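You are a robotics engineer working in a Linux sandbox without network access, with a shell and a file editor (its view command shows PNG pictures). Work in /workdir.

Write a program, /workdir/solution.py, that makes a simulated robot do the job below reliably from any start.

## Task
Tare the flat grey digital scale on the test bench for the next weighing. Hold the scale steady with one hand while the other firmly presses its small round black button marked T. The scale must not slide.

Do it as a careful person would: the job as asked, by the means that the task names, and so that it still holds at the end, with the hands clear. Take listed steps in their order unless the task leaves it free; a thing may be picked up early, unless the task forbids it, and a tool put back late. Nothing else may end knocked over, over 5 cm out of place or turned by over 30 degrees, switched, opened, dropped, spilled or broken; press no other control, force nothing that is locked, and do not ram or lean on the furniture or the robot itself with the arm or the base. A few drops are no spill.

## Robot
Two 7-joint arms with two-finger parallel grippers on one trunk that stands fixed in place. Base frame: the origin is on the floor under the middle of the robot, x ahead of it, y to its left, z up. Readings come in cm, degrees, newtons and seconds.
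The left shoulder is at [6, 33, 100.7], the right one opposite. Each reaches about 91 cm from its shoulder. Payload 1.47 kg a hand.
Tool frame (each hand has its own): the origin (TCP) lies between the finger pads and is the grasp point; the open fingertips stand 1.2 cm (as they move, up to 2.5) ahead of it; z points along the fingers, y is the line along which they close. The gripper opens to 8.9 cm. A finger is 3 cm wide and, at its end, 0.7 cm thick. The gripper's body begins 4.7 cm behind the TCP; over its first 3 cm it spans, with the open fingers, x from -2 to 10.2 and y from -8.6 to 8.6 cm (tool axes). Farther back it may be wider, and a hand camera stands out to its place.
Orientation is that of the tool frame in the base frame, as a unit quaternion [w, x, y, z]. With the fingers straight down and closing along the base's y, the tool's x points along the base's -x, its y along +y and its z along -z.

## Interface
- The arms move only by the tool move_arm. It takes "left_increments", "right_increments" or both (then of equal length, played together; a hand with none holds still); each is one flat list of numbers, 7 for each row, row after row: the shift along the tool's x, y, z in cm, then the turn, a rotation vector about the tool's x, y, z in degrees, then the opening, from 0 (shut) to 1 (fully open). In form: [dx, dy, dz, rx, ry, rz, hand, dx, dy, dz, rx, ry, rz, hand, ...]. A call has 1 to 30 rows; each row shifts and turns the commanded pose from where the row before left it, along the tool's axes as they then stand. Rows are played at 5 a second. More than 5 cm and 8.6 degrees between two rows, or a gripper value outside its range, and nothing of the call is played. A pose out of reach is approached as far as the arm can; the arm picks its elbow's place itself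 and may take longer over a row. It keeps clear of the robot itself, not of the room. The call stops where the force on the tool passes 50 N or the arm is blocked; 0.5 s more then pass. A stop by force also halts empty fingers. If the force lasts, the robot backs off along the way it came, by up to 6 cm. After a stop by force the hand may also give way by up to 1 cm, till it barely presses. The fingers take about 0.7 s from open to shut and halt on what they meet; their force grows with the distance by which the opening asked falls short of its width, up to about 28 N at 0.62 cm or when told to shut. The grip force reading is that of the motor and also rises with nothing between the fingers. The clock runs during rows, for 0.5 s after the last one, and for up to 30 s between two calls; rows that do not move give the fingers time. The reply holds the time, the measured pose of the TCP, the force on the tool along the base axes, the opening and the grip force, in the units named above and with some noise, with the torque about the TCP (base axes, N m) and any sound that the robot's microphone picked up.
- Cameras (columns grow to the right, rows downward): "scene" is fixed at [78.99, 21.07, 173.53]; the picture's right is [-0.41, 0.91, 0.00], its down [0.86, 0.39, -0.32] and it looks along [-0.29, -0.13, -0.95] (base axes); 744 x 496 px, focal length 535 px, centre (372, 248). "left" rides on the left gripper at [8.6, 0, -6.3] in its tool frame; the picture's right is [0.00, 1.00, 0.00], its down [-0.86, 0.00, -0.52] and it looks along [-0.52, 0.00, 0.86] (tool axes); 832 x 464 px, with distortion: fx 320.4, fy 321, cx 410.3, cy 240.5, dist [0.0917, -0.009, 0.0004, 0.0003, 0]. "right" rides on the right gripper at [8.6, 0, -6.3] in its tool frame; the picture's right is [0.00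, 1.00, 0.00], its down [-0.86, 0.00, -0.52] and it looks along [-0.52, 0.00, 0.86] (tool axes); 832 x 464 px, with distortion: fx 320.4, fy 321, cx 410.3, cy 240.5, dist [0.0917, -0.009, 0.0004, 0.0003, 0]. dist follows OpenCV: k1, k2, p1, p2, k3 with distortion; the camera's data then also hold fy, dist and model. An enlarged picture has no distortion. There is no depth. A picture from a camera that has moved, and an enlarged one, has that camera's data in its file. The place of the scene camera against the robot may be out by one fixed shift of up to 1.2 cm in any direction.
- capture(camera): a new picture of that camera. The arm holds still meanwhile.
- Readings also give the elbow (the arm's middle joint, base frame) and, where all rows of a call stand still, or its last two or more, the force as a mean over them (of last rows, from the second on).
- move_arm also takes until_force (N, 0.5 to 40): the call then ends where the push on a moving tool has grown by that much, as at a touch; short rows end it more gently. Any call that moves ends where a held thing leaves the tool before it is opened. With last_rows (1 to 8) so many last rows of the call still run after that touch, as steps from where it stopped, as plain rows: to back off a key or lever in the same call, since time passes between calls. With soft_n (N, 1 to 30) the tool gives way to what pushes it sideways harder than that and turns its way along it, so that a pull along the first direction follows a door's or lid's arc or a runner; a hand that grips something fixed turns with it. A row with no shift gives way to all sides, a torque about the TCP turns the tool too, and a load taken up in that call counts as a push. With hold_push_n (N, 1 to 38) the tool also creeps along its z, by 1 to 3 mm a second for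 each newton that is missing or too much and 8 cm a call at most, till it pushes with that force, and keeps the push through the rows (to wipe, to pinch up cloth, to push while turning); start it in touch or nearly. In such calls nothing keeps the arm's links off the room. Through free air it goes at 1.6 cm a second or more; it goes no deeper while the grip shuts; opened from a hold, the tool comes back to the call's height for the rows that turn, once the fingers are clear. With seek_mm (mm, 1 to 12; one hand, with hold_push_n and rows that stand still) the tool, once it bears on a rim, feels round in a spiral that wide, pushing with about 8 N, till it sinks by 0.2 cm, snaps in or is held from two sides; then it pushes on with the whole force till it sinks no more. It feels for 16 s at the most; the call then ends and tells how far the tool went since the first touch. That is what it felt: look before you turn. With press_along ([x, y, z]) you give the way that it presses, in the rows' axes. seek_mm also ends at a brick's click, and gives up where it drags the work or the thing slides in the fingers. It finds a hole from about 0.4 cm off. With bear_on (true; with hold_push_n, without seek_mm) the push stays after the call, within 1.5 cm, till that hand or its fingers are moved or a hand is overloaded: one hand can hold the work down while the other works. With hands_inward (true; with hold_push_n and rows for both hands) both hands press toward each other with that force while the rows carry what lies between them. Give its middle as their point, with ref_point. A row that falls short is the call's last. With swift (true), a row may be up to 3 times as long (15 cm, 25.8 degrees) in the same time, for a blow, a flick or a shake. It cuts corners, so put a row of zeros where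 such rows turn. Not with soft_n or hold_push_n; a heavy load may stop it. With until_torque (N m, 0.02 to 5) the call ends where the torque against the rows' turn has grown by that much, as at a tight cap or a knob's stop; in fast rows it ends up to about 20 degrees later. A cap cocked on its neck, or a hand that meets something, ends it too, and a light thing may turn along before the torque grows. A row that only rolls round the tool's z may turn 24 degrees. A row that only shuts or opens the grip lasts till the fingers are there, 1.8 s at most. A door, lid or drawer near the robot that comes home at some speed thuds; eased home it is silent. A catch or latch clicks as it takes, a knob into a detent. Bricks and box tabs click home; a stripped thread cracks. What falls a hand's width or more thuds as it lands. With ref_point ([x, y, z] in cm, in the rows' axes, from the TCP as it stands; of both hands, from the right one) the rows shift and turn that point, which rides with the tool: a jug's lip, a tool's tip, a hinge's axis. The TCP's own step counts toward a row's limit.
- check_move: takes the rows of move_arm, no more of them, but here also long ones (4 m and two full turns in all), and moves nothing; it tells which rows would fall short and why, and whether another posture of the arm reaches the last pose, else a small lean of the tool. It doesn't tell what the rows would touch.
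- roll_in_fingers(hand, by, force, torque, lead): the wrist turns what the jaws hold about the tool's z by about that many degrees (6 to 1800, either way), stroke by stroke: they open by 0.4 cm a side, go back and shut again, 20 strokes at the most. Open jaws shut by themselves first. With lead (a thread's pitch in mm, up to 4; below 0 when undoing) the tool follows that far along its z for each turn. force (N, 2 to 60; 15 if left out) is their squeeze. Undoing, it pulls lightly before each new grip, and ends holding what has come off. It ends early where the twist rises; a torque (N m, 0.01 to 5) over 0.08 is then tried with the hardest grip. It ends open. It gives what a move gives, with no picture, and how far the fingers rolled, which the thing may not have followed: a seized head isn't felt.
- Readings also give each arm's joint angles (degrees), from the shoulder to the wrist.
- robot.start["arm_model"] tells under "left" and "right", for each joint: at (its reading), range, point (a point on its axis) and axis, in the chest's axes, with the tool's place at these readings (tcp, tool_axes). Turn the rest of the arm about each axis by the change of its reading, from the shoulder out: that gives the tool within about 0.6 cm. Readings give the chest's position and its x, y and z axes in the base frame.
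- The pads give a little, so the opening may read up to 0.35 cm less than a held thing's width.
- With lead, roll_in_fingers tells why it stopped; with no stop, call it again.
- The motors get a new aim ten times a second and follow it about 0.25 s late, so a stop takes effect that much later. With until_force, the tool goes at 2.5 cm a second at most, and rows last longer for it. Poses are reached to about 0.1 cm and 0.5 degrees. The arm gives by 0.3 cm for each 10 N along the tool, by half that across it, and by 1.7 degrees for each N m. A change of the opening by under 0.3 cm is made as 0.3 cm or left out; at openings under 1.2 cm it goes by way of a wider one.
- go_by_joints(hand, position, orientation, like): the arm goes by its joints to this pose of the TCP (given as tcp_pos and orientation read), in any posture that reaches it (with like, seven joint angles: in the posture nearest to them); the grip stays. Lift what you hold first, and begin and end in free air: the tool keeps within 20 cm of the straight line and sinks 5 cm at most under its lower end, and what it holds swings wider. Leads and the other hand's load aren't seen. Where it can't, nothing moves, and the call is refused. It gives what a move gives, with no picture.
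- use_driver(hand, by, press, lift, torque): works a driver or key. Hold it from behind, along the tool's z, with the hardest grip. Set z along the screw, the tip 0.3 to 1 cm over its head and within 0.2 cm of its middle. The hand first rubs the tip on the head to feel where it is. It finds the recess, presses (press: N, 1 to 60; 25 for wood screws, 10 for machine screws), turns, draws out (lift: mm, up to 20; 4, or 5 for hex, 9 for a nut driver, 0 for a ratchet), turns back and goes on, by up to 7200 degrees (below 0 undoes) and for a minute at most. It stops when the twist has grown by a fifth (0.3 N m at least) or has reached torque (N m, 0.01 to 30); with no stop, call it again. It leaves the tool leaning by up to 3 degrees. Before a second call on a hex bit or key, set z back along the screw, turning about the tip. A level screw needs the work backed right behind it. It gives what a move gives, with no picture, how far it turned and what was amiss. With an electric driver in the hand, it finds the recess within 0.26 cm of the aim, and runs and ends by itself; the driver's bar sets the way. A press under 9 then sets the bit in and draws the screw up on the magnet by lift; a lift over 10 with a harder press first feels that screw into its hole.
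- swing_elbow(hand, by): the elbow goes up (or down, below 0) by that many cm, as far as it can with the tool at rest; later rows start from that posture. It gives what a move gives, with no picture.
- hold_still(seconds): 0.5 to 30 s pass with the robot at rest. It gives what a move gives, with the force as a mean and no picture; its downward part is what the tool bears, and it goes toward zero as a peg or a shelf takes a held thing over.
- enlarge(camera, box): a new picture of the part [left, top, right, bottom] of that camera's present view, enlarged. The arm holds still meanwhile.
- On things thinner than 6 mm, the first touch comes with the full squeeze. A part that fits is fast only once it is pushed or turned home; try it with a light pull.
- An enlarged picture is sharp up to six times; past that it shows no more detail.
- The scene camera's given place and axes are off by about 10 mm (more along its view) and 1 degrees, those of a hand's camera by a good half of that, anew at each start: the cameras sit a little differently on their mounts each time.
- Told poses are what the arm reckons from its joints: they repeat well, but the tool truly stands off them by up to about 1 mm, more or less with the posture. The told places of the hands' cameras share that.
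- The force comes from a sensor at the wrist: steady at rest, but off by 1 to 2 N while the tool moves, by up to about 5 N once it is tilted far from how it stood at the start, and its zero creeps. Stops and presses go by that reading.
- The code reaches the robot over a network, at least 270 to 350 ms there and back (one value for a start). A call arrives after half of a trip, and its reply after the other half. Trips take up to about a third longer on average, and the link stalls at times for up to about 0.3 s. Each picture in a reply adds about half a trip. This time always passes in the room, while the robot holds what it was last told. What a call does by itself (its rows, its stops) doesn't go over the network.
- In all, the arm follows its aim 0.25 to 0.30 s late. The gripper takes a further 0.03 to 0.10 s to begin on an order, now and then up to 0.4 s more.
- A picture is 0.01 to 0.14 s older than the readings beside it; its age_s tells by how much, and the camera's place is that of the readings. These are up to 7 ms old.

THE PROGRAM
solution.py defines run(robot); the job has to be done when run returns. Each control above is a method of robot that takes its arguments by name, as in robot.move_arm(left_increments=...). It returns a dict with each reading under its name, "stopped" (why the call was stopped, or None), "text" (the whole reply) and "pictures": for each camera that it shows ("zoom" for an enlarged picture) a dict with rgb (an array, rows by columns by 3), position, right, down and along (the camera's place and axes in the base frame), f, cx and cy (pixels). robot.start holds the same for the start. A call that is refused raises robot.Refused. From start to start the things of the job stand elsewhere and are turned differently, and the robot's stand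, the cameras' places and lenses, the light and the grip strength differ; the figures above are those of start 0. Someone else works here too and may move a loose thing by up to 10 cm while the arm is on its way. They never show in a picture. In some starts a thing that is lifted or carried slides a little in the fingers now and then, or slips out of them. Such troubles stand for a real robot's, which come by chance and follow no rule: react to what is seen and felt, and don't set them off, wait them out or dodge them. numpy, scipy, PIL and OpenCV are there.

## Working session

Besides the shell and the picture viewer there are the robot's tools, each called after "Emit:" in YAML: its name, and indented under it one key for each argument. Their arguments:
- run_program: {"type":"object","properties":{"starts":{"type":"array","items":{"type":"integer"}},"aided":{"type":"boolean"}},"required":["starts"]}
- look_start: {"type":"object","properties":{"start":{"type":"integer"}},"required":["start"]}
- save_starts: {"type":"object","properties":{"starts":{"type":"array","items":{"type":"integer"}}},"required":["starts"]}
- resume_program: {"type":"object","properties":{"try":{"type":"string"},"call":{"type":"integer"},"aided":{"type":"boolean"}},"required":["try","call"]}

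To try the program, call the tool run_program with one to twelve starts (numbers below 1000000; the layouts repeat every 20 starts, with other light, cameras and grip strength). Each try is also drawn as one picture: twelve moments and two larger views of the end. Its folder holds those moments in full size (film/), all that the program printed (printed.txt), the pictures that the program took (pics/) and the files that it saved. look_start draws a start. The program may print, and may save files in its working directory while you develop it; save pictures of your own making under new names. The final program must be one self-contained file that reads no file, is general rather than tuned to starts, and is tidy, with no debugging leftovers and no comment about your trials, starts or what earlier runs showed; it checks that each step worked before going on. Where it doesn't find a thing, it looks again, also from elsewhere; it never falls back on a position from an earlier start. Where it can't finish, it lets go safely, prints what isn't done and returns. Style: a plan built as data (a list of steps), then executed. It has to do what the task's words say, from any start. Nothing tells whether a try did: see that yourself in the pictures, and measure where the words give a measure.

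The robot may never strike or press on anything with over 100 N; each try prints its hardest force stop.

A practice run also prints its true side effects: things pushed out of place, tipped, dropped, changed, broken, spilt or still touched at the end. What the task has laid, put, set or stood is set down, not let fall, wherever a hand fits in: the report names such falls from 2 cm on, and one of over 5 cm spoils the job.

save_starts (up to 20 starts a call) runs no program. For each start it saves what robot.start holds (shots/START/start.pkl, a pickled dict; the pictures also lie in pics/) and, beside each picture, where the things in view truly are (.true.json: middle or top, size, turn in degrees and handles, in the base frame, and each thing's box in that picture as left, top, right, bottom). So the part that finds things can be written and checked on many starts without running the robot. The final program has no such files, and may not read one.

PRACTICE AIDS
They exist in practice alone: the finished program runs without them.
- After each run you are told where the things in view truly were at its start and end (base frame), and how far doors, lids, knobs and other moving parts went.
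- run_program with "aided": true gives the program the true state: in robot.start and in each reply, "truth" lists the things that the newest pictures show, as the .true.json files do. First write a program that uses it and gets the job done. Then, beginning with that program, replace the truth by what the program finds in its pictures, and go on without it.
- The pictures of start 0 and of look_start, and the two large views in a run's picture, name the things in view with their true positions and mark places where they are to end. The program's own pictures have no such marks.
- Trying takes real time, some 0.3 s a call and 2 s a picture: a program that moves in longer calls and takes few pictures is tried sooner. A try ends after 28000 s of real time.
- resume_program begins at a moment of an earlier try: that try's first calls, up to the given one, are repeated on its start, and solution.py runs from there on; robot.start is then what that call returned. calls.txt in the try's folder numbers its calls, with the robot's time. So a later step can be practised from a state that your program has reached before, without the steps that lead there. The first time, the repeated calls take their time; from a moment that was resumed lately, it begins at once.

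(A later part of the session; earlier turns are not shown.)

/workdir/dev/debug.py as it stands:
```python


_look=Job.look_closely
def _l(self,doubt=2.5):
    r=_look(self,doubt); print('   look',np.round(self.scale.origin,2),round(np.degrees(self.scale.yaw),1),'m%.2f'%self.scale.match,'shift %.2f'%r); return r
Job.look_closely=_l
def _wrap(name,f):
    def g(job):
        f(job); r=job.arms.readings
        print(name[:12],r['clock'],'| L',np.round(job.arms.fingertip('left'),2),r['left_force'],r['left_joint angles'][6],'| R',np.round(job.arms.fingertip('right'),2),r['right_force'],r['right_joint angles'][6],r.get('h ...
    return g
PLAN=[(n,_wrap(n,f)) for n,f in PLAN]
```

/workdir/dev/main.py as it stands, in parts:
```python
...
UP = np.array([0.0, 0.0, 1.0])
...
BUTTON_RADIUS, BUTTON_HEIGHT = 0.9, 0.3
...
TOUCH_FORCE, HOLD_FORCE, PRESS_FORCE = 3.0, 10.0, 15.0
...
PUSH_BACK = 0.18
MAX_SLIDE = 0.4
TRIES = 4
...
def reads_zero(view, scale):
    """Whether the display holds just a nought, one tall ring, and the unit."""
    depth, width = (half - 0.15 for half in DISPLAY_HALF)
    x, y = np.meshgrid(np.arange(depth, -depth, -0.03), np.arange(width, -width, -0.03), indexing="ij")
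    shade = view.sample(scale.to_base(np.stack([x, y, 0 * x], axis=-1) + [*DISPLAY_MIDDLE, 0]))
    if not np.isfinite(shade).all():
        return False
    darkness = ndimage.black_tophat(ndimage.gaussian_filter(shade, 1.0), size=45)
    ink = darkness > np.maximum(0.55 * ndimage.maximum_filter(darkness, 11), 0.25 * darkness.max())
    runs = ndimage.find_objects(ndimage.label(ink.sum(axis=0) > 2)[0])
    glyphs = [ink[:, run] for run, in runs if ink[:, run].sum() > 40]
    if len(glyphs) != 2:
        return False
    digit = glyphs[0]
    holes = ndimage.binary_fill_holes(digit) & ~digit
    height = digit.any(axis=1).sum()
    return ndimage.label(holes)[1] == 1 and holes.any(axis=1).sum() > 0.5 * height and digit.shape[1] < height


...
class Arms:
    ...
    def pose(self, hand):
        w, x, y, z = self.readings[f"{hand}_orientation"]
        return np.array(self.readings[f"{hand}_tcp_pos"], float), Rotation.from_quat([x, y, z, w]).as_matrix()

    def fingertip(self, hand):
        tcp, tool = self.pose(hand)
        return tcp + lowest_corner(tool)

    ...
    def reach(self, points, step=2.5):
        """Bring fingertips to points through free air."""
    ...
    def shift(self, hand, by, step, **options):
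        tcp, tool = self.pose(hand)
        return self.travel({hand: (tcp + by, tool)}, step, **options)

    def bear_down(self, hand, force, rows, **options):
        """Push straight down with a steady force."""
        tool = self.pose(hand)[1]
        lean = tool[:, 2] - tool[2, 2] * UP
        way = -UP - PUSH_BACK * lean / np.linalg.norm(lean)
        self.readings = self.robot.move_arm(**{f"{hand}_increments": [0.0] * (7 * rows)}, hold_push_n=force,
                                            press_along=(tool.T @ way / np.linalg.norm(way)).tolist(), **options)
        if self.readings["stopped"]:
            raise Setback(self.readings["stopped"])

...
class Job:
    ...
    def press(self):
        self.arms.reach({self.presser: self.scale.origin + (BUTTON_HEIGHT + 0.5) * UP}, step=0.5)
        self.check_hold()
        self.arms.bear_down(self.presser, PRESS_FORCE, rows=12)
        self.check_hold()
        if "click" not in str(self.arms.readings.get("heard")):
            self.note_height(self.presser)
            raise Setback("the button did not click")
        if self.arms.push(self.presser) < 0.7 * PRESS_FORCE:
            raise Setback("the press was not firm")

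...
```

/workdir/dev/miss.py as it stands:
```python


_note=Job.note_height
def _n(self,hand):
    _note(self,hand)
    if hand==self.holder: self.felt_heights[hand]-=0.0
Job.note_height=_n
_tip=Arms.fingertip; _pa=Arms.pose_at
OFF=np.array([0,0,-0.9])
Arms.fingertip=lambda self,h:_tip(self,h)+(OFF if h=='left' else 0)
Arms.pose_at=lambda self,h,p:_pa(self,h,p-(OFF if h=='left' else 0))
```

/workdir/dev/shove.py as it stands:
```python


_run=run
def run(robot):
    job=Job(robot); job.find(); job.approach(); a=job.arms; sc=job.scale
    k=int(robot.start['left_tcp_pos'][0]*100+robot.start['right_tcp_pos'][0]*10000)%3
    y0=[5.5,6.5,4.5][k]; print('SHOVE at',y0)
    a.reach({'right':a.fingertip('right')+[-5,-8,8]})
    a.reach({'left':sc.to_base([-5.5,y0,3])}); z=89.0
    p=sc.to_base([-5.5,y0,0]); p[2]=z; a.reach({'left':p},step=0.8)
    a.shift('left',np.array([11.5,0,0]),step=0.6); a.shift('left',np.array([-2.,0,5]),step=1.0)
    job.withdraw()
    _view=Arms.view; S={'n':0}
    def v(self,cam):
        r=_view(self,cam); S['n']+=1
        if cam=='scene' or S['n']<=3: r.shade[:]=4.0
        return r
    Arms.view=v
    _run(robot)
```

Emit:
run_program:
  starts: [58,33,36]

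```text
start 58: the program ran to its end; ended at 159 s after 94 calls; force stops 0; side effects: none; picture: runs/016_start58/film.png
truly, at the start (base frame, cm): digital scale middle [79.0, 12.0, 88.9], turned -90.0 degrees; digital scale tare button middle [70.4, 6.5, 89.9], slid to -0.0 (shut 0.0, open 0.2); route card middle [70.8, -10.0, 88.0], turned -88.0 degrees
truly, at the end (base frame, cm): digital scale middle [79.0, 12.0, 88.9], turned -90.0 degrees; digital scale tare button middle [70.4, 6.5, 89.9], slid to -0.0 (shut 0.0, open 0.2); route card middle [70.8, -10.0, 88.0], turned -88.0 degrees
truly, parts that move: digital scale tare button slides from 0 (shut) to 2 (open) mm: -0 at the start, -0 to -0 on the way, -0 at the end; right bench drawer slides from 0 (shut) to 350 (open) mm: 0 at the start, 0 to 0 on the way, 0 at the end
] -0.7 m0.65 shift 1.73
   look [72.46  6.6  88.48] -0.5 m0.64 shift 0.05
rest one han 63.7 | L [72.6  17.95 88.48] [-0.4, 0.1, 0.1] -160.9 | R [70.77  6.59 92.64] [-1.3, -0.6, -0.9] -141.6 
hold the sca 67.1 | L [72.64 17.94 88.46] [-1.0, -1.2, 9.8] -161.6 | R [70.75  6.59 92.66] [-1.4, -0.5, -0.9] -141.6 
   look [72.83  6.67 88.48] -0.2 m0.68 shift 0.37
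   look [72.69  6.66 88.48] -0.2 m0.66 shift 0.14
aim the othe 70.7 | L [72.64 17.94 88.46] [-1.1, -1.1, 10.1] -161.6 | R [72.82  6.69 90.67] [-1.4, -0.8, -1.2] -142.8 
Could not press the button firmly: a hand did not reach its place
find the sca 79.2 | L [72.51 18.07 91.46] [-0.2, 0.1, -0.8] -158.6 | R [72.62  6.73 91.2 ] [-1.1, -0.7, -1.2] -142.1 
   look [70.82  6.66 89.41] -0.1 m0.86 shift 0.26
   look [70.84  6.59 89.55] -0.3 m0.70 shift 0.09
bring both h 88.2 | L [70.81 18.05 92.62] [0.0, -0.1, -0.2] -158.7 | R [70.9   6.75 92.71] [-1.4, -0.6, -0.6] -140.4 
   look [72.5   6.6  88.47] -0.6 m0.66 shift 1.72
   look [72.5   6.62 88.46] -0.2 m0.61 shift 0.07
rest one han 102.5 | L [72.65 17.96 88.46] [-0.6, 0.1, 0.3] -160.0 | R [70.88  6.74 92.66] [-1.1, -0.7, -0.8] -140.4 
hold the sca 106.0 | L [72.68 17.94 88.45] [-3.0, -0.5, 10.4] -160.5 | R [70.86  6.73 92.69] [-1.0, -0.8, -1.0] -140.4 
   look [72.84  6.69 88.46] -0.1 m0.63 shift 0.34
aim the othe 107.4 | L [72.68 17.94 88.45] [-3.2, -0.4, 10.5] -160.5 | R [72.49  6.6  90.74] [-1.2, -0.9, -1.1] -140.9 
Could not press the button firmly: a hand did not reach its place
find the sca 116.2 | L [72.54 18.   91.61] [0.1, -0.4, -0.2] -157.8 | R [72.79  6.6  91.07] [-1.4, -0.7, -1.2] -140.2 
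   look [70.85  6.64 89.41] -0.1 m0.86 shift 0.27
   look [70.79  6.64 89.51] -0.3 m0.71 shift 0.06
bring both h 125.2 | L [70.99 18.07 92.56] [-0.5, -0.3, 0.2] -157.7 | R [70.76  6.74 92.54] [-1.2, -0.6, -0.9] -138.3 
   look [72.45  6.59 88.48] -0.5 m0.65 shift 1.70
   look [72.48  6.6  88.48] -0.2 m0.66 shift 0.04
rest one han 139.0 | L [72.56 17.88 88.48] [-0.4, -0.1, 0.2] -158.9 | R [70.77  6.71 92.58] [-1.3, -0.8, -0.9] -138.3 
hold the sca 142.5 | L [72.58 17.88 88.45] [-2.7, -1.8, 10.3] -159.9 | R [70.74  6.7  92.6 ] [-1.2, -0.6, -1.1] -138.3 
   look [72.75  6.67 88.48] -0.0 m0.66 shift 0.27
aim the othe 143.9 | L [72.58 17.88 88.45] [-3.1, -1.6, 10.5] -159.9 | R [72.43  6.59 90.72] [-1.3, -0.7, -1.2] -139.5 
Could not press the button firmly: a hand did not reach its place
Not done: press the button firmly; let go; check the display and the scale's place

start 33: the program ran to its end; ended at 71 s after 39 calls; force stops 0; side effects: none; picture: runs/016_start33/film.png
truly, at the start (base frame, cm): digital scale middle [69.0, 7.0, 88.9], turned -90.0 degrees; digital scale tare button middle [60.4, 1.5, 89.9], slid to -0.0 (shut 0.0, open 0.2); route card middle [60.8, -15.0, 88.0], turned -88.0 degrees; red tray middle [60.8, 29.0, 89.2], turned -90.0 degrees
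truly, at the end (base frame, cm): digital scale middle [69.0, 7.0, 88.9], turned -90.0 degrees; digital scale tare button middle [60.4, 1.5, 89.9], slid to -0.0 (shut 0.0, open 0.2); route card middle [60.8, -15.0, 88.0], turned -88.0 degrees; red tray middle [60.8, 29.0, 89.2], turned -90.0 degrees
truly, parts that move: digital scale tare button slides from 0 (shut) to 2 (open) mm: -0 at the start, -0 to 2 on the way, -0 at the end; right bench drawer slides from 0 (shut) to 350 (open) mm: 0 at the start, 0 to 0 on the way, 0 at the end
find the sca 0.0 | L [ 34.13  16.72 108.01] [0.0, 0.0, 0.0] -132.8 | R [ 37.9   -9.83 109.49] [0.0, 0.0, 0.0] -141.2 
   look [61.99  1.63 88.56] 0.2 m0.81 shift 1.52
   look [61.99  1.73 88.53] 0.1 m0.68 shift 0.11
bring both h 10.5 | L [61.92 12.81 91.68] [0.1, -0.7, 0.7] -157.9 | R [61.99  1.65 91.79] [-1.1, -0.3, 0.2] -141.2 
   look [61.63  1.65 88.81] -0.4 m0.65 shift 0.36
rest one han 16.0 | L [61.97 13.05 88.81] [-0.2, -1.0, 1.0] -161.6 | R [62.02  1.6  91.77] [-1.3, -0.7, -0.4] -141.2 
hold the sca 19.6 | L [61.98 13.07 88.8 ] [-2.0, -0.8, 9.5] -162.1 | R [62.    1.6  91.78] [-1.3, -0.8, -0.3] -141.2 
   look [61.64  1.64 88.81] -0.5 m0.65 shift 0.03
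aim the othe 20.7 | L [61.98 13.07 88.8 ] [-2.4, -1.0, 9.7] -162.1 | R [61.62  1.69 91.11] [-1.0, -0.7, -0.4] -141.0 
Could not press the button firmly: the button did not click
find the sca 31.2 | L [61.84 13.1  92.21] [0.3, -0.8, 0.4] -157.7 | R [61.48  1.46 91.47] [-1.2, -0.6, -0.3] -141.9 
   look [60.35  1.56 89.7 ] 0.2 m0.82 shift 1.67
   look [60.44  1.57 89.7 ] -0.1 m0.64 shift 0.14
bring both h 40.4 | L [60.31 12.91 92.86] [0.0, -0.8, 0.6] -154.8 | R [60.35  1.54 92.91] [-1.2, -0.3, -0.3] -139.6 
   look [60.45  1.58 89.7 ] -0.8 m0.62 shift 0.14
rest one han 47.1 | L [60.48 12.87 88.82] [0.0, -0.6, 1.0] -159.7 | R [60.35  1.53 92.92] [-1.1, -0.3, -0.3] -139.6 
hold the sca 50.7 | L [60.51 12.86 88.8 ] [-1.3, -1.3, 10.3] -160.4 | R [60.34  1.53 92.94] [-1.2, -0.5, -0.2] -139.6 
   look [60.46  1.58 89.7 ] -0.3 m0.60 shift 0.08
aim the othe 51.9 | L [60.52 12.86 88.8 ] [-1.6, -0.9, 10.5] -160.4 | R [60.44  1.53 92.05] [-1.4, -0.3, 0.1] -140.3 
press the bu 58.0 | L [60.52 12.86 88.81] [-0.3, -1.3, 9.7] -160.4 | R [60.39  1.57 89.69] [-3.2, -1.1, 16.1] -140.0 click
let go 63.0 | L [60.42 12.94 93.07] [0.0, -1.0, 0.4] -154.3 | R [60.18  1.44 92.26] [-1.2, -0.6, -0.3] -138.8 
check the di 64.1 | L [60.42 12.92 93.06] [0.2, -0.8, 0.7] -154.3 | R [60.4   1.51 92.91] [-1.3, -0.5, -0.2] -139.4 
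The scale is tared and shows 0 g.

start 36: the program ran to its end; ended at 80 s after 43 calls; force stops 0; side effects: none; picture: runs/016_start36/film.png
truly, at the start (base frame, cm): digital scale middle [74.0, 2.0, 88.9], turned -90.0 degrees; digital scale tare button middle [65.4, -3.5, 89.9], slid to -0.0 (shut 0.0, open 0.2); route card middle [65.8, -20.0, 88.0], turned -88.0 degrees; red tray middle [65.8, 24.0, 89.2], turned -90.0 degrees
truly, at the end (base frame, cm): digital scale middle [74.0, 2.0, 88.9], turned -90.0 degrees; digital scale tare button middle [65.4, -3.5, 89.9], slid to -0.0 (shut 0.0, open 0.2); route card middle [65.8, -20.0, 88.0], turned -88.0 degrees; red tray middle [65.8, 24.0, 89.2], turned -90.0 degrees
truly, parts that move: digital scale tare button slides from 0 (shut) to 2 (open) mm: -0 at the start, -0 to 2 on the way, -0 at the end; right bench drawer slides from 0 (shut) to 350 (open) mm: 0 at the start, 0 to 0 on the way, 0 at the end
find the sca 0.0 | L [ 35.94  15.59 114.49] [0.0, 0.0, 0.0] -138.2 | R [ 35.69 -16.1  108.53] [0.0, 0.0, 0.0] -140.7 
   look [64.85 -3.37 90.13] 0.0 m0.80 shift 1.66
   look [64.84 -3.33 90.19] -0.4 m0.76 shift 0.07
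bring both h 10.2 | L [64.91  7.82 93.46] [0.0, -0.4, 0.1] -152.3 | R [64.82 -3.26 93.4 ] [0.4, 0.0, 0.4] -147.9 
   look [66.54 -3.58 88.77] -0.7 m0.68 shift 1.78
   look [66.58 -3.59 88.75] -0.7 m0.70 shift 0.04
rest one han 24.8 | L [66.72  7.77 88.75] [0.2, 0.2, 0.8] -155.8 | R [64.83 -3.29 93.39] [0.3, 0.0, 0.3] -147.9 
hold the sca 28.2 | L [66.75  7.76 88.73] [-1.3, 0.3, 10.7] -156.2 | R [64.81 -3.29 93.41] [0.4, 0.0, 0.3] -147.9 
   look [66.65 -3.6  88.75] -0.5 m0.67 shift 0.07
aim the othe 29.7 | L [66.75  7.76 88.73] [-1.8, 0.8, 10.8] -156.3 | R [66.63 -3.61 91.08] [0.4, 0.1, 0.5] -149.6 
Could not press the button firmly: the button did not click
find the sca 40.0 | L [66.66  7.88 91.96] [0.2, -0.1, -0.1] -153.6 | R [66.47 -3.63 91.41] [0.4, 0.2, 0.3] -149.0 
   look [65.4  -3.41 89.67] 0.1 m0.86 shift 1.03
   look [65.51 -3.42 89.67] -0.1 m0.74 shift 0.15
bring both h 49.2 | L [65.41  7.86 92.92] [0.1, 0.1, 0.0] -152.0 | R [65.53 -3.4  92.96] [0.2, 0.0, 0.6] -147.9 
   look [65.48 -3.41 89.67] -0.7 m0.67 shift 0.08
rest one han 55.7 | L [65.58  7.81 88.76] [0.2, -0.3, 0.7] -155.0 | R [65.53 -3.42 92.96] [0.2, 0.0, 0.4] -147.9 
hold the sca 59.1 | L [65.6   7.8  88.74] [-2.5, 0.7, 10.7] -155.5 | R [65.5  -3.41 92.98] [0.2, 0.0, 0.5] -147.9 
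   look [65.48 -3.45 89.67] -0.6 m0.63 shift 0.05
aim the othe 60.6 | L [65.6   7.8  88.74] [-2.5, 0.8, 10.5] -155.5 | R [65.44 -3.44 91.97] [0.0, 0.2, 0.3] -148.2 
press the bu 66.7 | L [65.6   7.8  88.74] [-1.6, 0.4, 10.1] -155.5 | R [65.49 -3.52 89.66] [-0.9, 0.7, 15.3] -149.7 click
let go 71.6 | L [65.49  7.85 92.83] [0.2, -0.3, 0.1] -152.1 | R [65.28 -3.53 92.27] [0.1, 0.2, 0.1] -147.6 
check the di 72.7 | L [65.48  7.85 92.78] [0.0, -0.3, 0.3] -152.1 | R [65.52 -3.51 93.03] [0.1, 0.3, 0.3] -147.3 
The scale is tared and shows 0 g.
```

```bash
cd /workdir; python3 - <<'EOF'
s=open('dev/main.py').read()
def rep(a,b):
    global s
    assert s.count(a)==1,(s.count(a),a)
    s=s.replace(a,b)
rep("""        self.arms.reach({self.presser: self.scale.origin + (BUTTON_HEIGHT + 0.5) * UP}, step=0.5)
""","""        way = self.scale.origin + (BUTTON_HEIGHT + 0.5) * UP - self.arms.fingertip(self.presser)
        self.arms.shift(self.presser, way, step=0.3, until_force=TOUCH_FORCE)
""")
open('dev/main.py','w').write(s)
EOF
cat > dev/mix.py <<'EOF'
import types
def run(robot):
    src=MISS if abs(robot.start['left_tcp_pos'][0]-32.1)<0.05 else SHOVE
    g=globals(); g['run']=g['_plain']; exec(src,g); g['run'](robot)
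EOF
python3 - <<'EOF'
m=open('/workdir/dev/main.py').read()+open('/workdir/dev/debug.py').read()
m+='\n_plain=run\nMISS='+repr(open('/workdir/dev/miss.py').read())+'\nSHOVE='+repr(open('/workdir/dev/shove.py').read())+'\n'+open('/workdir/dev/mix.py').read()
open('/workdir/solution.py','w').write(m)
EOF
python3 -c "import solution"
```

```text
(no output)
```

Emit:
run_program:
  starts: [58,38,18,78]

```text
start 58: the program ran to its end; ended at 82 s after 45 calls; force stops 0; side effects: none; picture: runs/017_start58/film.png
truly, at the start (base frame, cm): digital scale middle [79.0, 12.0, 88.9], turned -90.0 degrees; digital scale tare button middle [70.4, 6.5, 89.9], slid to -0.0 (shut 0.0, open 0.2); route card middle [70.8, -10.0, 88.0], turned -88.0 degrees
truly, at the end (base frame, cm): digital scale middle [79.0, 12.0, 88.9], turned -90.0 degrees; digital scale tare button middle [70.4, 6.5, 89.9], slid to -0.0 (shut 0.0, open 0.2); route card middle [70.8, -10.0, 88.0], turned -88.0 degrees
truly, parts that move: digital scale tare button slides from 0 (shut) to 2 (open) mm: -0 at the start, -0 to 2 on the way, -0 at the end; right bench drawer slides from 0 (shut) to 350 (open) mm: 0 at the start, 0 to 0 on the way, 0 at the end
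find the sca 0.0 | L [ 30.82  21.83 110.34] [0.0, 0.0, 0.0] -135.8 | R [ 37.79 -10.4  112.24] [0.0, 0.0, 0.0] -141.8 
   look [70.78  6.66 89.42] -0.1 m0.87 shift 2.69
   look [70.8   6.6  89.52] -0.4 m0.69 shift 0.09
bring both h 11.4 | L [70.74 18.04 92.62] [-0.2, -0.2, -0.6] -160.4 | R [70.77  6.73 92.55] [-1.3, -0.7, -1.1] -142.8 
   look [72.5   6.61 88.47] -0.7 m0.67 shift 1.77
   look [72.54  6.62 88.45] -0.1 m0.64 shift 0.08
rest one han 25.1 | L [72.7  17.92 88.45] [-1.0, 0.2, 0.1] -162.1 | R [70.78  6.73 92.57] [-1.1, -0.5, -1.0] -142.8 
hold the sca 28.6 | L [72.73 17.9  88.44] [0.4, -0.8, 9.7] -162.7 | R [70.76  6.72 92.58] [-1.2, -0.6, -1.0] -142.8 
   look [72.87  6.65 88.45] -0.1 m0.67 shift 0.33
aim the othe 30.8 | L [72.73 17.9  88.44] [0.3, -0.8, 9.6] -162.7 | R [72.54  6.56 90.69] [-1.5, -0.5, -0.9] -144.2 
Could not press the button firmly: the button did not click
find the sca 40.9 | L [72.63 18.03 91.57] [-0.2, 0.0, -0.8] -159.8 | R [72.54  6.54 90.46] [-1.4, -0.3, -1.1] -143.6 
   look [70.26  6.7  89.71] -0.1 m0.85 shift 0.66
   look [70.4   6.64 89.71] -0.3 m0.67 shift 0.19
bring both h 49.4 | L [70.3  17.86 92.86] [-0.2, 0.3, -0.3] -159.6 | R [70.24  6.81 92.87] [-1.3, -0.5, -0.8] -140.7 
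   look [70.4   6.64 89.71] -0.5 m0.65 shift 0.04
rest one han 56.2 | L [70.55 18.02 88.48] [-0.2, -0.1, 0.5] -162.3 | R [70.26  6.76 92.9 ] [-1.3, -0.5, -1.0] -140.7 
hold the sca 59.5 | L [70.58 18.01 88.46] [-1.6, -1.2, 10.4] -162.8 | R [70.24  6.76 92.92] [-1.2, -0.5, -0.9] -140.7 
   look [70.59  6.52 89.71] -1.4 m0.61 shift 0.39
   look [70.56  6.67 89.71] -0.2 m0.63 shift 0.31
aim the othe 62.6 | L [70.58 18.01 88.46] [-1.8, -1.3, 10.5] -162.8 | R [70.59  6.62 91.98] [-1.2, -0.5, -1.1] -141.2 
press the bu 68.7 | L [70.58 18.01 88.46] [-0.4, -1.5, 9.9] -162.8 | R [70.46  6.64 89.71] [-2.9, -0.9, 16.2] -142.0 click
let go 73.5 | L [70.39 18.12 92.9 ] [-0.3, -0.3, -0.4] -159.0 | R [70.19  6.44 91.81] [-1.3, -0.7, -1.0] -140.5 
check the di 74.5 | L [70.42 18.12 92.9 ] [-0.3, -0.6, -0.2] -159.0 | R [70.28  6.76 92.93] [-1.0, -0.8, -1.1] -139.6 
The scale is tared and shows 0 g.

start 38: the program ran to its end; ended at 77 s after 40 calls; force stops 0; side effects: scale was pushed out of place; picture: runs/017_start38/film.png
truly, at the start (base frame, cm): digital scale middle [79.0, 12.0, 88.9], turned -90.0 degrees; digital scale tare button middle [70.4, 6.5, 89.9], slid to -0.0 (shut 0.0, open 0.2); route card middle [70.8, -10.0, 88.0], turned -88.0 degrees
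truly, at the end (base frame, cm): digital scale middle [87.8, 12.3, 88.9], turned -89.0 degrees; digital scale tare button middle [79.3, 6.7, 89.9], slid to -0.0 (shut 0.0, open 0.2); route card middle [70.8, -10.0, 88.0], turned -88.0 degrees
truly, parts that move: digital scale tare button slides from 0 (shut) to 2 (open) mm: -0 at the start, -0 to 2 on the way, -0 at the end; right bench drawer slides from 0 (shut) to 350 (open) mm: 0 at the start, 0 to 0 on the way, 0 at the end
   look [70.92  6.55 89.21] -0.7 m0.87 shift 2.60
   look [70.91  6.67 89.29] -1.2 m0.70 shift 0.15
SHOVE at 5.5
find the sca 35.5 | L [ 48.08  13.95 112.04] [-0.2, -0.1, 0.3] -125.9 | R [ 48.03 -14.06 112.06] [0.2, -0.1, 0.0] -134.6 
   look [79.89  6.86 89.36] 0.3 m0.78 shift 0.46
   look [79.77  6.94 89.46] -1.1 m0.61 shift 0.16
bring both h 46.4 | L [79.78 18.18 92.56] [-0.3, -0.2, 0.1] -158.7 | R [79.88  6.86 92.48] [0.4, 0.0, -0.3] -147.1 
   look [79.07  6.86 89.7 ] -1.1 m0.58 shift 0.71
rest one han 52.7 | L [79.92 18.33 89.7 ] [-0.6, 0.0, 1.1] -160.4 | R [79.89  6.84 92.51] [0.1, 0.1, 0.0] -147.1 
hold the sca 56.0 | L [79.95 18.34 89.68] [-1.8, -0.2, 10.2] -161.1 | R [79.87  6.83 92.53] [0.1, 0.1, -0.1] -147.1 
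   look [78.81  6.81 89.7 ] -1.8 m0.57 shift 0.27
aim the othe 57.1 | L [79.95 18.34 89.68] [-1.4, -0.3, 10.1] -161.1 | R [79.06  6.8  91.98] [-0.1, 0.1, 0.0] -146.7 
press the bu 63.2 | L [79.96 18.34 89.69] [-0.6, -0.4, 9.7] -161.1 | R [78.69  6.8  89.71] [-0.7, 0.9, 14.9] -148.5 click
let go 67.7 | L [79.78 18.43 92.73] [-0.3, -0.1, -0.4] -158.6 | R [78.46  6.63 91.71] [0.0, 0.0, -0.2] -146.4 
check the di 68.9 | L [79.77 18.4  92.7 ] [-0.4, -0.1, -0.6] -158.6 | R [79.93  6.85 92.51] [0.0, 0.1, -0.1] -146.3 
The scale is tared and shows 0 g.

start 18: the program ran to its end; ended at 80 s after 42 calls; force stops 0; side effects: scale was pushed out of place; picture: runs/017_start18/film.png
truly, at the start (base frame, cm): digital scale middle [79.0, 12.0, 88.9], turned -90.0 degrees; digital scale tare button middle [70.4, 6.5, 89.9], slid to -0.0 (shut 0.0, open 0.2); red tray middle [70.8, 34.0, 89.2], turned -90.0 degrees; route card middle [70.8, -10.0, 88.0], turned -88.0 degrees
truly, at the end (base frame, cm): digital scale middle [88.8, 12.5, 88.9], turned -88.0 degrees; digital scale tare button middle [80.4, 6.7, 89.9], slid to -0.0 (shut 0.0, open 0.2); red tray middle [70.8, 34.0, 89.2], turned -90.0 degrees; route card middle [70.8, -10.0, 88.0], turned -88.0 degrees
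truly, parts that move: digital scale tare button slides from 0 (shut) to 2 (open) mm: -0 at the start, -0 to 2 on the way, -0 at the end; right bench drawer slides from 0 (shut) to 350 (open) mm: 0 at the start, 0 to 0 on the way, 0 at the end
   look [71.21  6.53 89.02] 0.0 m0.90 shift 1.13
   look [71.36  6.61 89.12] -0.5 m0.65 shift 0.26
SHOVE at 5.5
find the sca 34.9 | L [ 47.9   14.02 112.09] [0.1, -0.4, -0.5] -118.5 | R [ 48.   -14.03 112.1 ] [0.0, 0.7, 0.4] -130.2 
   look [81.4   6.75 89.24] 2.2 m0.76 shift 0.53
   look [81.33  6.98 89.27] 1.2 m0.60 shift 0.27
bring both h 46.4 | L [81.02 17.99 92.44] [0.2, -0.5, -0.6] -123.8 | R [81.36  6.87 92.38] [-0.3, 1.8, 0.0] -151.3 
   look [80.21  6.74 89.71] 0.6 m0.60 shift 1.14
rest one han 51.9 | L [81.06 18.29 89.71] [0.1, -0.3, 0.6] -123.3 | R [81.36  6.76 92.39] [0.0, 1.6, 0.3] -151.4 
hold the sca 55.4 | L [81.09 18.27 89.7 ] [-0.8, 0.1, 10.8] -123.1 | R [81.33  6.75 92.41] [0.0, 1.6, 0.4] -151.4 
   look [80.24  6.71 89.71] 0.5 m0.64 shift 0.06
aim the othe 56.8 | L [81.09 18.27 89.7 ] [-0.6, -0.2, 10.5] -123.1 | R [80.17  6.7  92.04] [-0.2, 1.1, -0.3] -152.8 
press the bu 64.1 | L [81.09 18.27 89.7 ] [0.2, -0.3, 10.2] -123.1 | R [80.3   6.6  89.73] [-0.3, 1.6, 14.6] -155.4 click
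let go 68.7 | L [80.99 18.39 92.63] [-0.1, -0.4, -0.7] -123.4 | R [80.19  6.5  91.85] [0.3, 1.6, 0.2] -152.9 
check the di 69.9 | L [80.99 18.36 92.64] [-0.1, -0.4, -0.8] -123.3 | R [81.36  6.86 92.38] [1.0, 1.4, 0.1] -150.6 
The scale is tared and shows 0 g.

start 78: the program ran to its end; ended at 78 s after 40 calls; force stops 0; side effects: scale was pushed out of place; picture: runs/017_start78/film.png
truly, at the start (base frame, cm): digital scale middle [79.0, 12.0, 88.9], turned -90.0 degrees; digital scale tare button middle [70.4, 6.5, 89.9], slid to -0.0 (shut 0.0, open 0.2); route card middle [70.8, -10.0, 88.0], turned -88.0 degrees
truly, at the end (base frame, cm): digital scale middle [87.2, 12.5, 88.9], turned -88.0 degrees; digital scale tare button middle [78.8, 6.6, 89.9], slid to -0.0 (shut 0.0, open 0.2); route card middle [70.8, -10.0, 88.0], turned -88.0 degrees
truly, parts that move: digital scale tare button slides from 0 (shut) to 2 (open) mm: -0 at the start, -0 to 1.3 on the way, -0 at the end; right bench drawer slides from 0 (shut) to 350 (open) mm: 0 at the start, 0 to 0 on the way, 0 at the end
   look [69.79  6.41 90.02] 0.7 m0.84 shift 0.74
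   look [69.78  6.57 90.03] 0.3 m0.64 shift 0.17
SHOVE at 4.5
find the sca 35.5 | L [ 47.9   13.92 111.96] [0.1, 0.4, 0.2] -132.0 | R [ 47.96 -13.97 112.  ] [0.1, 0.0, -0.1] -133.1 
   look [78.11  6.48 89.82] 2.5 m0.77 shift 0.41
   look [78.1   6.61 89.8 ] 2.4 m0.61 shift 0.13
bring both h 47.5 | L [77.72 17.94 93.06] [-0.4, 0.0, 0.1] -152.8 | R [78.14  6.48 92.97] [0.2, -0.1, 0.2] -147.5 
   look [78.08  6.63 89.79] 2.3 m0.64 shift 0.02
rest one han 53.2 | L [77.63 17.82 89.79] [-0.3, 0.7, 1.1] -154.3 | R [78.14  6.48 92.98] [0.2, -0.1, 0.1] -147.5 
hold the sca 56.6 | L [77.6  17.85 89.78] [-1.8, 0.0, 10.2] -155.0 | R [78.12  6.46 92.99] [0.1, -0.1, 0.1] -147.4 
   look [78.17  6.62 89.79] 1.7 m0.62 shift 0.20
aim the othe 57.7 | L [77.6  17.85 89.78] [-2.0, 0.1, 10.3] -155.0 | R [78.12  6.69 92.11] [0.1, -0.1, 0.1] -147.5 
press the bu 64.1 | L [77.61 17.85 89.78] [-0.9, -0.1, 9.6] -155.0 | R [78.    6.54 89.67] [-0.5, 0.5, 14.8] -149.7 click
let go 68.9 | L [77.51 17.96 92.74] [-0.2, 0.5, 0.2] -152.6 | R [77.79  6.35 91.86] [0.1, -0.1, 0.2] -147.5 
check the di 70.1 | L [77.51 17.93 92.74] [-0.3, 0.3, 0.0] -152.6 | R [78.15  6.51 92.93] [0.1, -0.2, -0.1] -145.9 
The scale is tared and shows 0 g.
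```

```bash
cd /workdir; python3 - <<'EOF'
s=open('dev/main.py').read()
def rep(a,b):
    global s
    assert s.count(a)==1,(s.count(a),a)
    s=s.replace(a,b)
rep('''    def bear_down(self, hand, force, rows, **options):
        """Push straight down with a steady force."""
        tool = self.pose(hand)[1]
        lean = tool[:, 2] - tool[2, 2] * UP
        way = -UP - PUSH_BACK * lean / np.linalg.norm(lean)
''','''    def push_way(self, hand):
        """The way that a hand goes, for each cm down, when it bears on something."""
        fingers = self.pose(hand)[1][:, 2]
        lean = fingers - fingers[2] * UP
        return -UP - PUSH_BACK * lean / np.linalg.norm(lean)

    def bear_down(self, hand, force, rows, **options):
        """Push down with a steady force."""
        tool, way = self.pose(hand)[1], self.push_way(hand)
''')
rep('''        way = self.scale.origin + (BUTTON_HEIGHT + 0.5) * UP - self.arms.fingertip(self.presser)
        self.arms.shift(self.presser, way, step=0.3, until_force=TOUCH_FORCE)
''','''        poised = self.scale.origin - (BUTTON_HEIGHT + 0.5) * self.arms.push_way(self.presser)
        self.arms.shift(self.presser, poised - self.arms.fingertip(self.presser), step=0.3, until_force=TOUCH_FORCE)
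''')
rep('''    ink = darkness > np.maximum(0.55''','''    ink = darkness > np.maximum(0.55''')
rep("MAX_SLIDE = 0.4","MAX_SLIDE = 0.5")
open('dev/main.py','w').write(s)
EOF
cp dev/main.py solution.py; python3 -c "import solution"; python3 -m pyflakes solution.py 2>&1 | head; awk 'length>120{print FILENAME": "FNR": "length}' solution.py; sed -n '1,45p;148,470p' solution.py
```

```text
python3.13: No module named pyflakes
"""Tare the flat digital scale: one hand holds it down, the other presses T.

Only the strip that carries the display and the button does not weigh. The
holding hand bears on that strip, so its push is not stored as the new zero.
Lengths are in cm, forces in N.
"""

from dataclasses import dataclass

import cv2
import numpy as np
from scipy import ndimage
from scipy.spatial.transform import Rotation

UP = np.array([0.0, 0.0, 1.0])
HANDS = ("left", "right")

# The scale's top face: origin under the button, x toward the platform, y toward the display.
FACE_MIDDLE, FACE_HALF, FACE_ROUNDING = (8.6, 5.5), (11.0, 8.5), 2.2
DISPLAY_MIDDLE, DISPLAY_HALF = (0.0, 5.5), (1.22, 3.06)
BUTTON_RADIUS, BUTTON_HEIGHT = 0.9, 0.3
HOLD_SPOT, HOLD_TOLERANCE = np.array([0.0, 11.3, 0.0]), 1.4

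# Where a scale is searched for, and how well it must match from afar and from close by.
SEARCH_X, SEARCH_Y, SEARCH_Z = (25.0, 110.0), (-65.0, 65.0), (70.0, 102.0)
GRID = 0.15
FAR_MATCH, CLOSE_MATCH = {"scene": 0.52, "left": 0.64, "right": 0.64}, 0.45
# Places for the left fingertip from which to look round; the right one mirrors them.
LOOKOUTS = [(48.0, 14.0, 112.0), (52.0, 30.0, 112.0), (62.0, 14.0, 112.0)]

# The shut fingers in the tool frame: a corner of their end, and the edge that the camera sees.
TIP_CORNER = np.array([1.3, 0.6, 2.5])
TIP_EDGE, TIP_HALF_WIDTH = np.array([1.4, 0.0, 2.5]), 0.68

LOOK_HEIGHT, NEAR_HEIGHT, AIM_HEIGHT = 11.0, 3.2, 2.3
TOUCH_FORCE, HOLD_FORCE, PRESS_FORCE = 3.0, 10.0, 15.0
# A leaning hand pushes partly along its fingers; this slope against the lean makes the push upright.
PUSH_BACK = 0.18
MAX_SLIDE = 0.5
TRIES = 4


class Setback(Exception):
    """A step did not work; the hands let go and the plan begins again."""

    return points, normals, np.repeat(np.arange(3), [len(part[0]) for part in parts])


EDGE_POINTS, EDGE_NORMALS, EDGE_PARTS = face_edges()


def dark_discs(plan, count=5):
    """Cells of a plan view that are darker than a ring all round them, the best first."""
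    known = np.isfinite(plan)
    plan = np.where(known, plan, 0).astype(np.float32)
    unmarked = cv2.morphologyEx(plan, cv2.MORPH_OPEN, np.ones((5, 5), np.uint8))
    core = cv2.GaussianBlur(unmarked, (0, 0), 0.35 / GRID)
    turn = np.linspace(0, 2 * np.pi, 12, endpoint=False)
    offsets = np.round(np.stack([np.cos(turn), np.sin(turn)], axis=1) * 1.6 * BUTTON_RADIUS / GRID)
    ring = np.min([np.roll(plan, offset, axis=(0, 1)) for offset in offsets.astype(int)], axis=0)
    contrast = cv2.GaussianBlur(np.where(known, np.maximum(ring - core, 0), 0), (0, 0), 0.25 / GRID)
    peaks = np.argwhere((contrast > 0.08) & (contrast == cv2.dilate(contrast, np.ones((11, 11)))))
    return peaks[np.argsort(-contrast[tuple(peaks.T)])[:count]]


def rough_poses(view, height):
    """For each dark disc, the pose of a scale with its button there that suits the edges best."""
    x, y = np.meshgrid(np.arange(*SEARCH_X, GRID), np.arange(*SEARCH_Y, GRID), indexing="ij")
    ground = np.stack([x, y, np.full_like(x, height)], axis=-1)
    plan = view.sample(ground)
    slope_x, slope_y = np.gradient(cv2.GaussianBlur(plan, (0, 0), 0.25 / GRID), GRID)
    slope = np.nan_to_num(slope_x + 1j * slope_y)
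    # Squaring doubles the angle, so an edge counts the same whichever side is the darker.
    edge = slope ** 2 / (np.abs(slope) ** 2 + 0.08 ** 2)
    sides = EDGE_PARTS < 2
    points, normals = (v[sides, 0] + 1j * v[sides, 1] for v in (EDGE_POINTS, EDGE_NORMALS))
    yaws, sizes = np.radians(np.arange(-180, 180, 2.0)), np.exp(np.arange(-0.2, 0.21, 0.025))
    turns = np.exp(1j * yaws)[:, None, None]
    spread = turns * sizes[:, None] * points / GRID
    steps = np.round([spread.real, spread.imag]).astype(int)
    for cell in dark_discs(plan):
        rows, columns = (np.clip(cell[i] + steps[i], 0, edge.shape[i] - 1) for i in (0, 1))
        score = (edge[rows, columns] * np.conj(turns * normals) ** 2).real.mean(axis=2)
        best_yaw, best_size = np.unravel_index(score.argmax(), score.shape)
        if score.max() > 0.25:
            origin = view.position + (ground[tuple(cell)] - view.position) / sizes[best_size]
            yield Scale(origin, yaws[best_yaw])


def fit_edges(view, scale):
    """Settle a rough pose on the picture's edges, by ever finer searches over place, size and yaw."""
    across, pitch = np.linspace(-1.5, 1.5, 101, retstep=True)
    trials = np.stack(np.meshgrid(*[np.linspace(-1, 1, 7)] * 4), axis=-1).reshape(-1, 4)
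    for span in (1.0, 0.7, 0.4, 0.2, 0.1):
        points, normals = scale.to_base(EDGE_POINTS), EDGE_NORMALS @ scale.axes.T
        profile = view.sample(points[:, None] + across[:, None] * normals[:, None])
        blur = max(0.18 * span, 0.08) / pitch
        slope = np.nan_to_num(ndimage.gaussian_filter1d(profile, blur, order=1)) / pitch
        slope = np.where(EDGE_PARTS[:, None] == 2, np.maximum(slope, 0), np.abs(slope))
        # Faint and strong edges count nearly alike, so the print cannot pull the fit away.
        evidence = slope / (slope + 0.3)
        lever = points - scale.origin
        effect = np.column_stack([normals[:, :2], (normals * lever).sum(axis=1), np.cross(lever, normals)[:, 2]])
        steps = trials * span * [0.45, 0.45, 0.05, 0.05]
        cells = np.clip(np.rint((steps @ effect.T - across[0]) / pitch).astype(int), 0, len(across) - 1)
        x, y, growth, turn = steps[evidence[np.arange(len(points)), cells].sum(axis=1).argmax()]
        sight = scale.origin + [x, y, 0.0] - view.position
        scale = Scale(view.position + sight / (1 + growth), scale.yaw + turn)
    return Scale(scale.origin, scale.yaw, rate(view, scale))


def rate(view, scale):
    """From 0 to 1: how far the outline, the display, the button and a plain platform all show."""
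    points, normals = scale.to_base(EDGE_POINTS), EDGE_NORMALS @ scale.axes.T
    steps = np.array([-0.22, 0.22])[:, None, None]
    across, along = (np.diff(view.sample(points + steps * way), axis=0)[0]
                     for way in (normals, np.cross(UP, normals)))
    across = np.where(EDGE_PARTS == 2, across - 0.1, np.abs(across))
    shown = across > 2 * np.abs(along) + 0.025
    x, y = np.meshgrid(np.arange(2.0, 16.0, 0.5), np.arange(-2.0, 13.0, 0.5))
    platform = view.sample(scale.to_base(np.stack([x, y, 0 * x], axis=-1)))
    plain = np.abs(platform - cv2.blur(np.nan_to_num(platform), (5, 5))) < 0.05
    shares = [shown[EDGE_PARTS == part].mean() for part in range(3)] + [plain.mean()]
    return float(np.prod(shares) ** (1 / 3))


def find_scale(view, low, high, least_match):
    """The scale with its top between two heights, or None. Its apparent size gives the height."""
    farthest, nearest = np.maximum(view.position[2] - np.array([low, high]), 3.0)
    depths = np.geomspace(nearest, farthest, 2 + int(np.log(farthest / nearest) / 0.2))
    fits = [fit_edges(view, rough) for depth in depths
            for rough in rough_poses(view, view.position[2] - depth)]
    return best_of(fit for fit in fits if fit.match >= least_match and low < fit.origin[2] < high)


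def best_of(fits):
    return max((fit for fit in fits if fit), key=lambda fit: fit.match, default=None)


def reads_zero(view, scale):
    """Whether the display holds just a nought, one tall ring, and the unit."""
    depth, width = (half - 0.15 for half in DISPLAY_HALF)
    x, y = np.meshgrid(np.arange(depth, -depth, -0.03), np.arange(width, -width, -0.03), indexing="ij")
    shade = view.sample(scale.to_base(np.stack([x, y, 0 * x], axis=-1) + [*DISPLAY_MIDDLE, 0]))
    if not np.isfinite(shade).all():
        return False
    darkness = ndimage.black_tophat(ndimage.gaussian_filter(shade, 1.0), size=45)
    ink = darkness > np.maximum(0.55 * ndimage.maximum_filter(darkness, 11), 0.25 * darkness.max())
    runs = ndimage.find_objects(ndimage.label(ink.sum(axis=0) > 2)[0])
    glyphs = [ink[:, run] for run, in runs if ink[:, run].sum() > 40]
    if len(glyphs) != 2:
        return False
    digit = glyphs[0]
    holes = ndimage.binary_fill_holes(digit) & ~digit
    height = digit.any(axis=1).sum()
    return ndimage.label(holes)[1] == 1 and holes.any(axis=1).sum() > 0.5 * height and digit.shape[1] < height


# ---------------------------------------------------------------- moving


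def lowest_corner(tool):
    """From the TCP to the corner of the shut fingers that a leaning hand touches with."""
    return tool @ (TIP_CORNER * [-np.sign(tool[2, 0]), -np.sign(tool[2, 1]), 1])


def rows_between(start, goal, count):
    """Rows that take the shut hand straight from one pose to another."""
    tool, rows = start[1], []
    shift = (goal[0] - start[0]) / count
    turn = Rotation.from_matrix(tool.T @ goal[1]).as_rotvec() / count
    for _ in range(count):
        rows.append([*(tool.T @ shift), *np.degrees(turn), 0.0])
        tool = tool @ Rotation.from_rotvec(turn).as_matrix()
    return np.array(rows)


def gap(start, goal):
    """The distance and the angle in degrees between two poses."""
    return np.linalg.norm(goal[0] - start[0]), np.degrees(Rotation.from_matrix(start[1].T @ goal[1]).magnitude())


class Arms:
    """Both arms, with their newest readings."""

    def __init__(self, robot):
        self.robot = robot
        self.readings = robot.start
        self.home = {hand: self.pose(hand) for hand in HANDS}
        self.shoulders = {hand: np.add(robot.start["chest position"], robot.start["arm_model"][hand]["point"][0])
                          for hand in HANDS}

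    def pose(self, hand):
        w, x, y, z = self.readings[f"{hand}_orientation"]
        return np.array(self.readings[f"{hand}_tcp_pos"], float), Rotation.from_quat([x, y, z, w]).as_matrix()

    def fingertip(self, hand):
        tcp, tool = self.pose(hand)
        return tcp + lowest_corner(tool)

    def push(self, hand):
        return self.readings[f"{hand}_force"][2]

    def pose_at(self, hand, point):
        """A pose with the fingertip at a point: leaning clear of the other hand, and more when far out."""
        side = 1 if hand == "left" else -1
        x, y, _ = point - self.shoulders[hand]
        bearing = np.degrees(np.arctan2(y, x))
        heading = np.radians(-side * max(-side * bearing, 35.0))
        tilt = np.radians(np.interp(np.hypot(x, y), [72.0, 84.0], [20.0, 42.0]))
        lean = Rotation.from_rotvec(tilt * np.array([np.sin(heading), -np.cos(heading), 0.0]))
        # This turn about the fingers keeps the last wrist joint away from its stop.
        swivel = Rotation.from_euler("z", side * max(side * bearing + 46.0, -10.0), degrees=True)
        tool = (lean * swivel).as_matrix() @ np.diag([-1.0, 1.0, -1.0])
        return point - lowest_corner(tool), tool

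    def travel(self, goals, step, **options):
        """Play straight paths to the poses; tell why they were cut short, if they were."""
        gaps = [gap(self.pose(hand), goal) for hand, goal in goals.items()]
        count = 1 + int(max(max(distance / step, angle / 6.0) for distance, angle in gaps))
        rows = {hand: rows_between(self.pose(hand), goal, count) for hand, goal in goals.items()}
        for first in range(0, count, 30):
            part = {f"{hand}_increments": rows[hand][first:first + 30].ravel().tolist() for hand in rows}
            self.readings = self.robot.move_arm(**part, **options)
            if self.readings["stopped"]:
                break
        return self.readings["stopped"]

    def reach(self, points, step=2.5):
        """Bring fingertips to points through free air."""
        goals = {hand: self.pose_at(hand, point) for hand, point in points.items()}
        for _ in range(3):
            stopped = self.travel(goals, step)
            if stopped:
                raise Setback(stopped)
            if all(np.linalg.norm(self.fingertip(hand) - point) < 0.3 for hand, point in points.items()):
                return
        raise Setback("a hand did not reach its place")

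    def shift(self, hand, by, step, **options):
        tcp, tool = self.pose(hand)
        return self.travel({hand: (tcp + by, tool)}, step, **options)

    def push_way(self, hand):
        """The way that a hand goes, for each cm down, when it bears on something."""
        fingers = self.pose(hand)[1][:, 2]
        lean = fingers - fingers[2] * UP
        return -UP - PUSH_BACK * lean / np.linalg.norm(lean)

    def bear_down(self, hand, force, rows, **options):
        """Push down with a steady force."""
        tool, way = self.pose(hand)[1], self.push_way(hand)
        self.readings = self.robot.move_arm(**{f"{hand}_increments": [0.0] * (7 * rows)}, hold_push_n=force,
                                            press_along=(tool.T @ way / np.linalg.norm(way)).tolist(), **options)
        if self.readings["stopped"]:
            raise Setback(self.readings["stopped"])

    def view(self, camera):
        return View(self.robot.capture(camera=camera)["pictures"][camera])


# ---------------------------------------------------------------- the job


class Job:
    """The steps of the plan. Each checks its own result and raises if that is wrong."""

    def __init__(self, robot):
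        self.arms = Arms(robot)
        self.holder, self.presser = HANDS
        self.scale = None
        self.felt_heights = {}
        self.resting = None

    def over_spots(self, height):
        return {self.holder: self.scale.to_base(HOLD_SPOT) + height * UP,
                self.presser: self.scale.origin + height * UP}

    def to_hold_spot(self):
        return self.scale.to_base(HOLD_SPOT) - self.arms.fingertip(self.holder)

    def note_height(self, hand):
        """Keep the height of the face as this hand, which rests on it, reckons it."""
        self.felt_heights[hand] = self.arms.fingertip(hand)[2]

    def sightings(self, doubt):
        """The scale as each hand's camera sees it from close by, with that view."""
        height = self.scale.origin[2]
        for hand in (self.presser, self.holder):
            view, (tcp, tool) = self.arms.view(hand), self.arms.pose(hand)
            if not view.align_to_fingertip(tcp, tool):
                continue
            scale = find_scale(view, height - doubt, height + doubt, CLOSE_MATCH)
            if scale is None:
                continue
            felt = self.felt_heights.get(hand, self.felt_heights.get(self.holder))
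            if felt is not None:
                # The fingertip cannot show an error along the line of sight to it; a touch does.
                sight = tcp + tool @ TIP_EDGE - view.position
                error = sight * (felt - scale.origin[2]) / sight[2]
                scale.origin, view.position = scale.origin + error, view.position + error
            yield scale, view

    def look_closely(self, doubt=2.5):
        """Update the scale's place and tell by how much it changed."""
        for scale, _ in self.sightings(doubt):
            before, self.scale = self.scale, scale
            return scale.shift_from(before)
        raise Setback("the hand cameras do not show the scale")

    def find(self):
        self.felt_heights.pop(self.holder, None)
        for lookout in [None] + LOOKOUTS:
            if lookout:
                self.arms.reach({"left": np.array(lookout), "right": np.array(lookout) * [1, -1, 1]})
            found = best_of(find_scale(self.arms.view(camera), *SEARCH_Z, least_match)
                            for camera, least_match in FAR_MATCH.items())
            if found:
                self.scale = found
                return
        raise Setback("no camera shows the scale")

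    def approach(self):
        """Come down in two stages, and go back up if the scale is not where it was."""
        for _ in range(TRIES):
            spot_is_left = self.scale.axes[1, 1] > 0
            self.holder, self.presser = HANDS if spot_is_left else HANDS[::-1]
            self.arms.reach(self.over_spots(LOOK_HEIGHT))
            if self.look_closely(doubt=7.0) > 4.0:
                continue
            self.arms.reach(self.over_spots(NEAR_HEIGHT), step=1.5)
            if self.look_closely() < 1.0:
                return
            self.let_go()
        raise Setback("the scale does not stay in one place")

    def touch(self):
        """Feel for the face, and set the finger down anew if it came to rest off its spot."""
        for _ in range(TRIES):
            self.arms.shift(self.holder, self.to_hold_spot() + 2.0 * UP, step=1.0)
            if not self.arms.shift(self.holder, -4.0 * UP, step=0.2, until_force=TOUCH_FORCE):
                raise Setback("the holding hand met nothing")
            self.note_height(self.holder)
            if self.look_closely() > 3.0:
                raise Setback("the scale is no longer where it was seen")
            if np.linalg.norm(self.to_hold_spot()) < HOLD_TOLERANCE:
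                self.resting = self.scale, self.arms.fingertip(self.presser)
                return
            self.arms.shift(self.holder, 2.5 * UP, step=0.6)
        raise Setback("the holding hand is not on the strip beside the display")

    def hold(self):
        self.arms.bear_down(self.holder, HOLD_FORCE, rows=8, bear_on=True)
        self.check_hold()
        if abs(self.arms.fingertip(self.holder)[2] - self.felt_heights[self.holder]) > 0.4:
            raise Setback("the holding hand sank after its first touch")

    def check_hold(self):
        if self.arms.push(self.holder) < 0.6 * HOLD_FORCE:
            raise Setback("the scale is not held down")

    def aim(self):
        for _ in range(TRIES):
            self.arms.reach({self.presser: self.scale.origin + AIM_HEIGHT * UP}, step=1.0)
            change = self.look_closely()
            if self.scale.shift_from(self.resting[0]) > HOLD_TOLERANCE:
                raise Setback("the scale is no longer where it was taken hold of")
            if change < 0.35:
```

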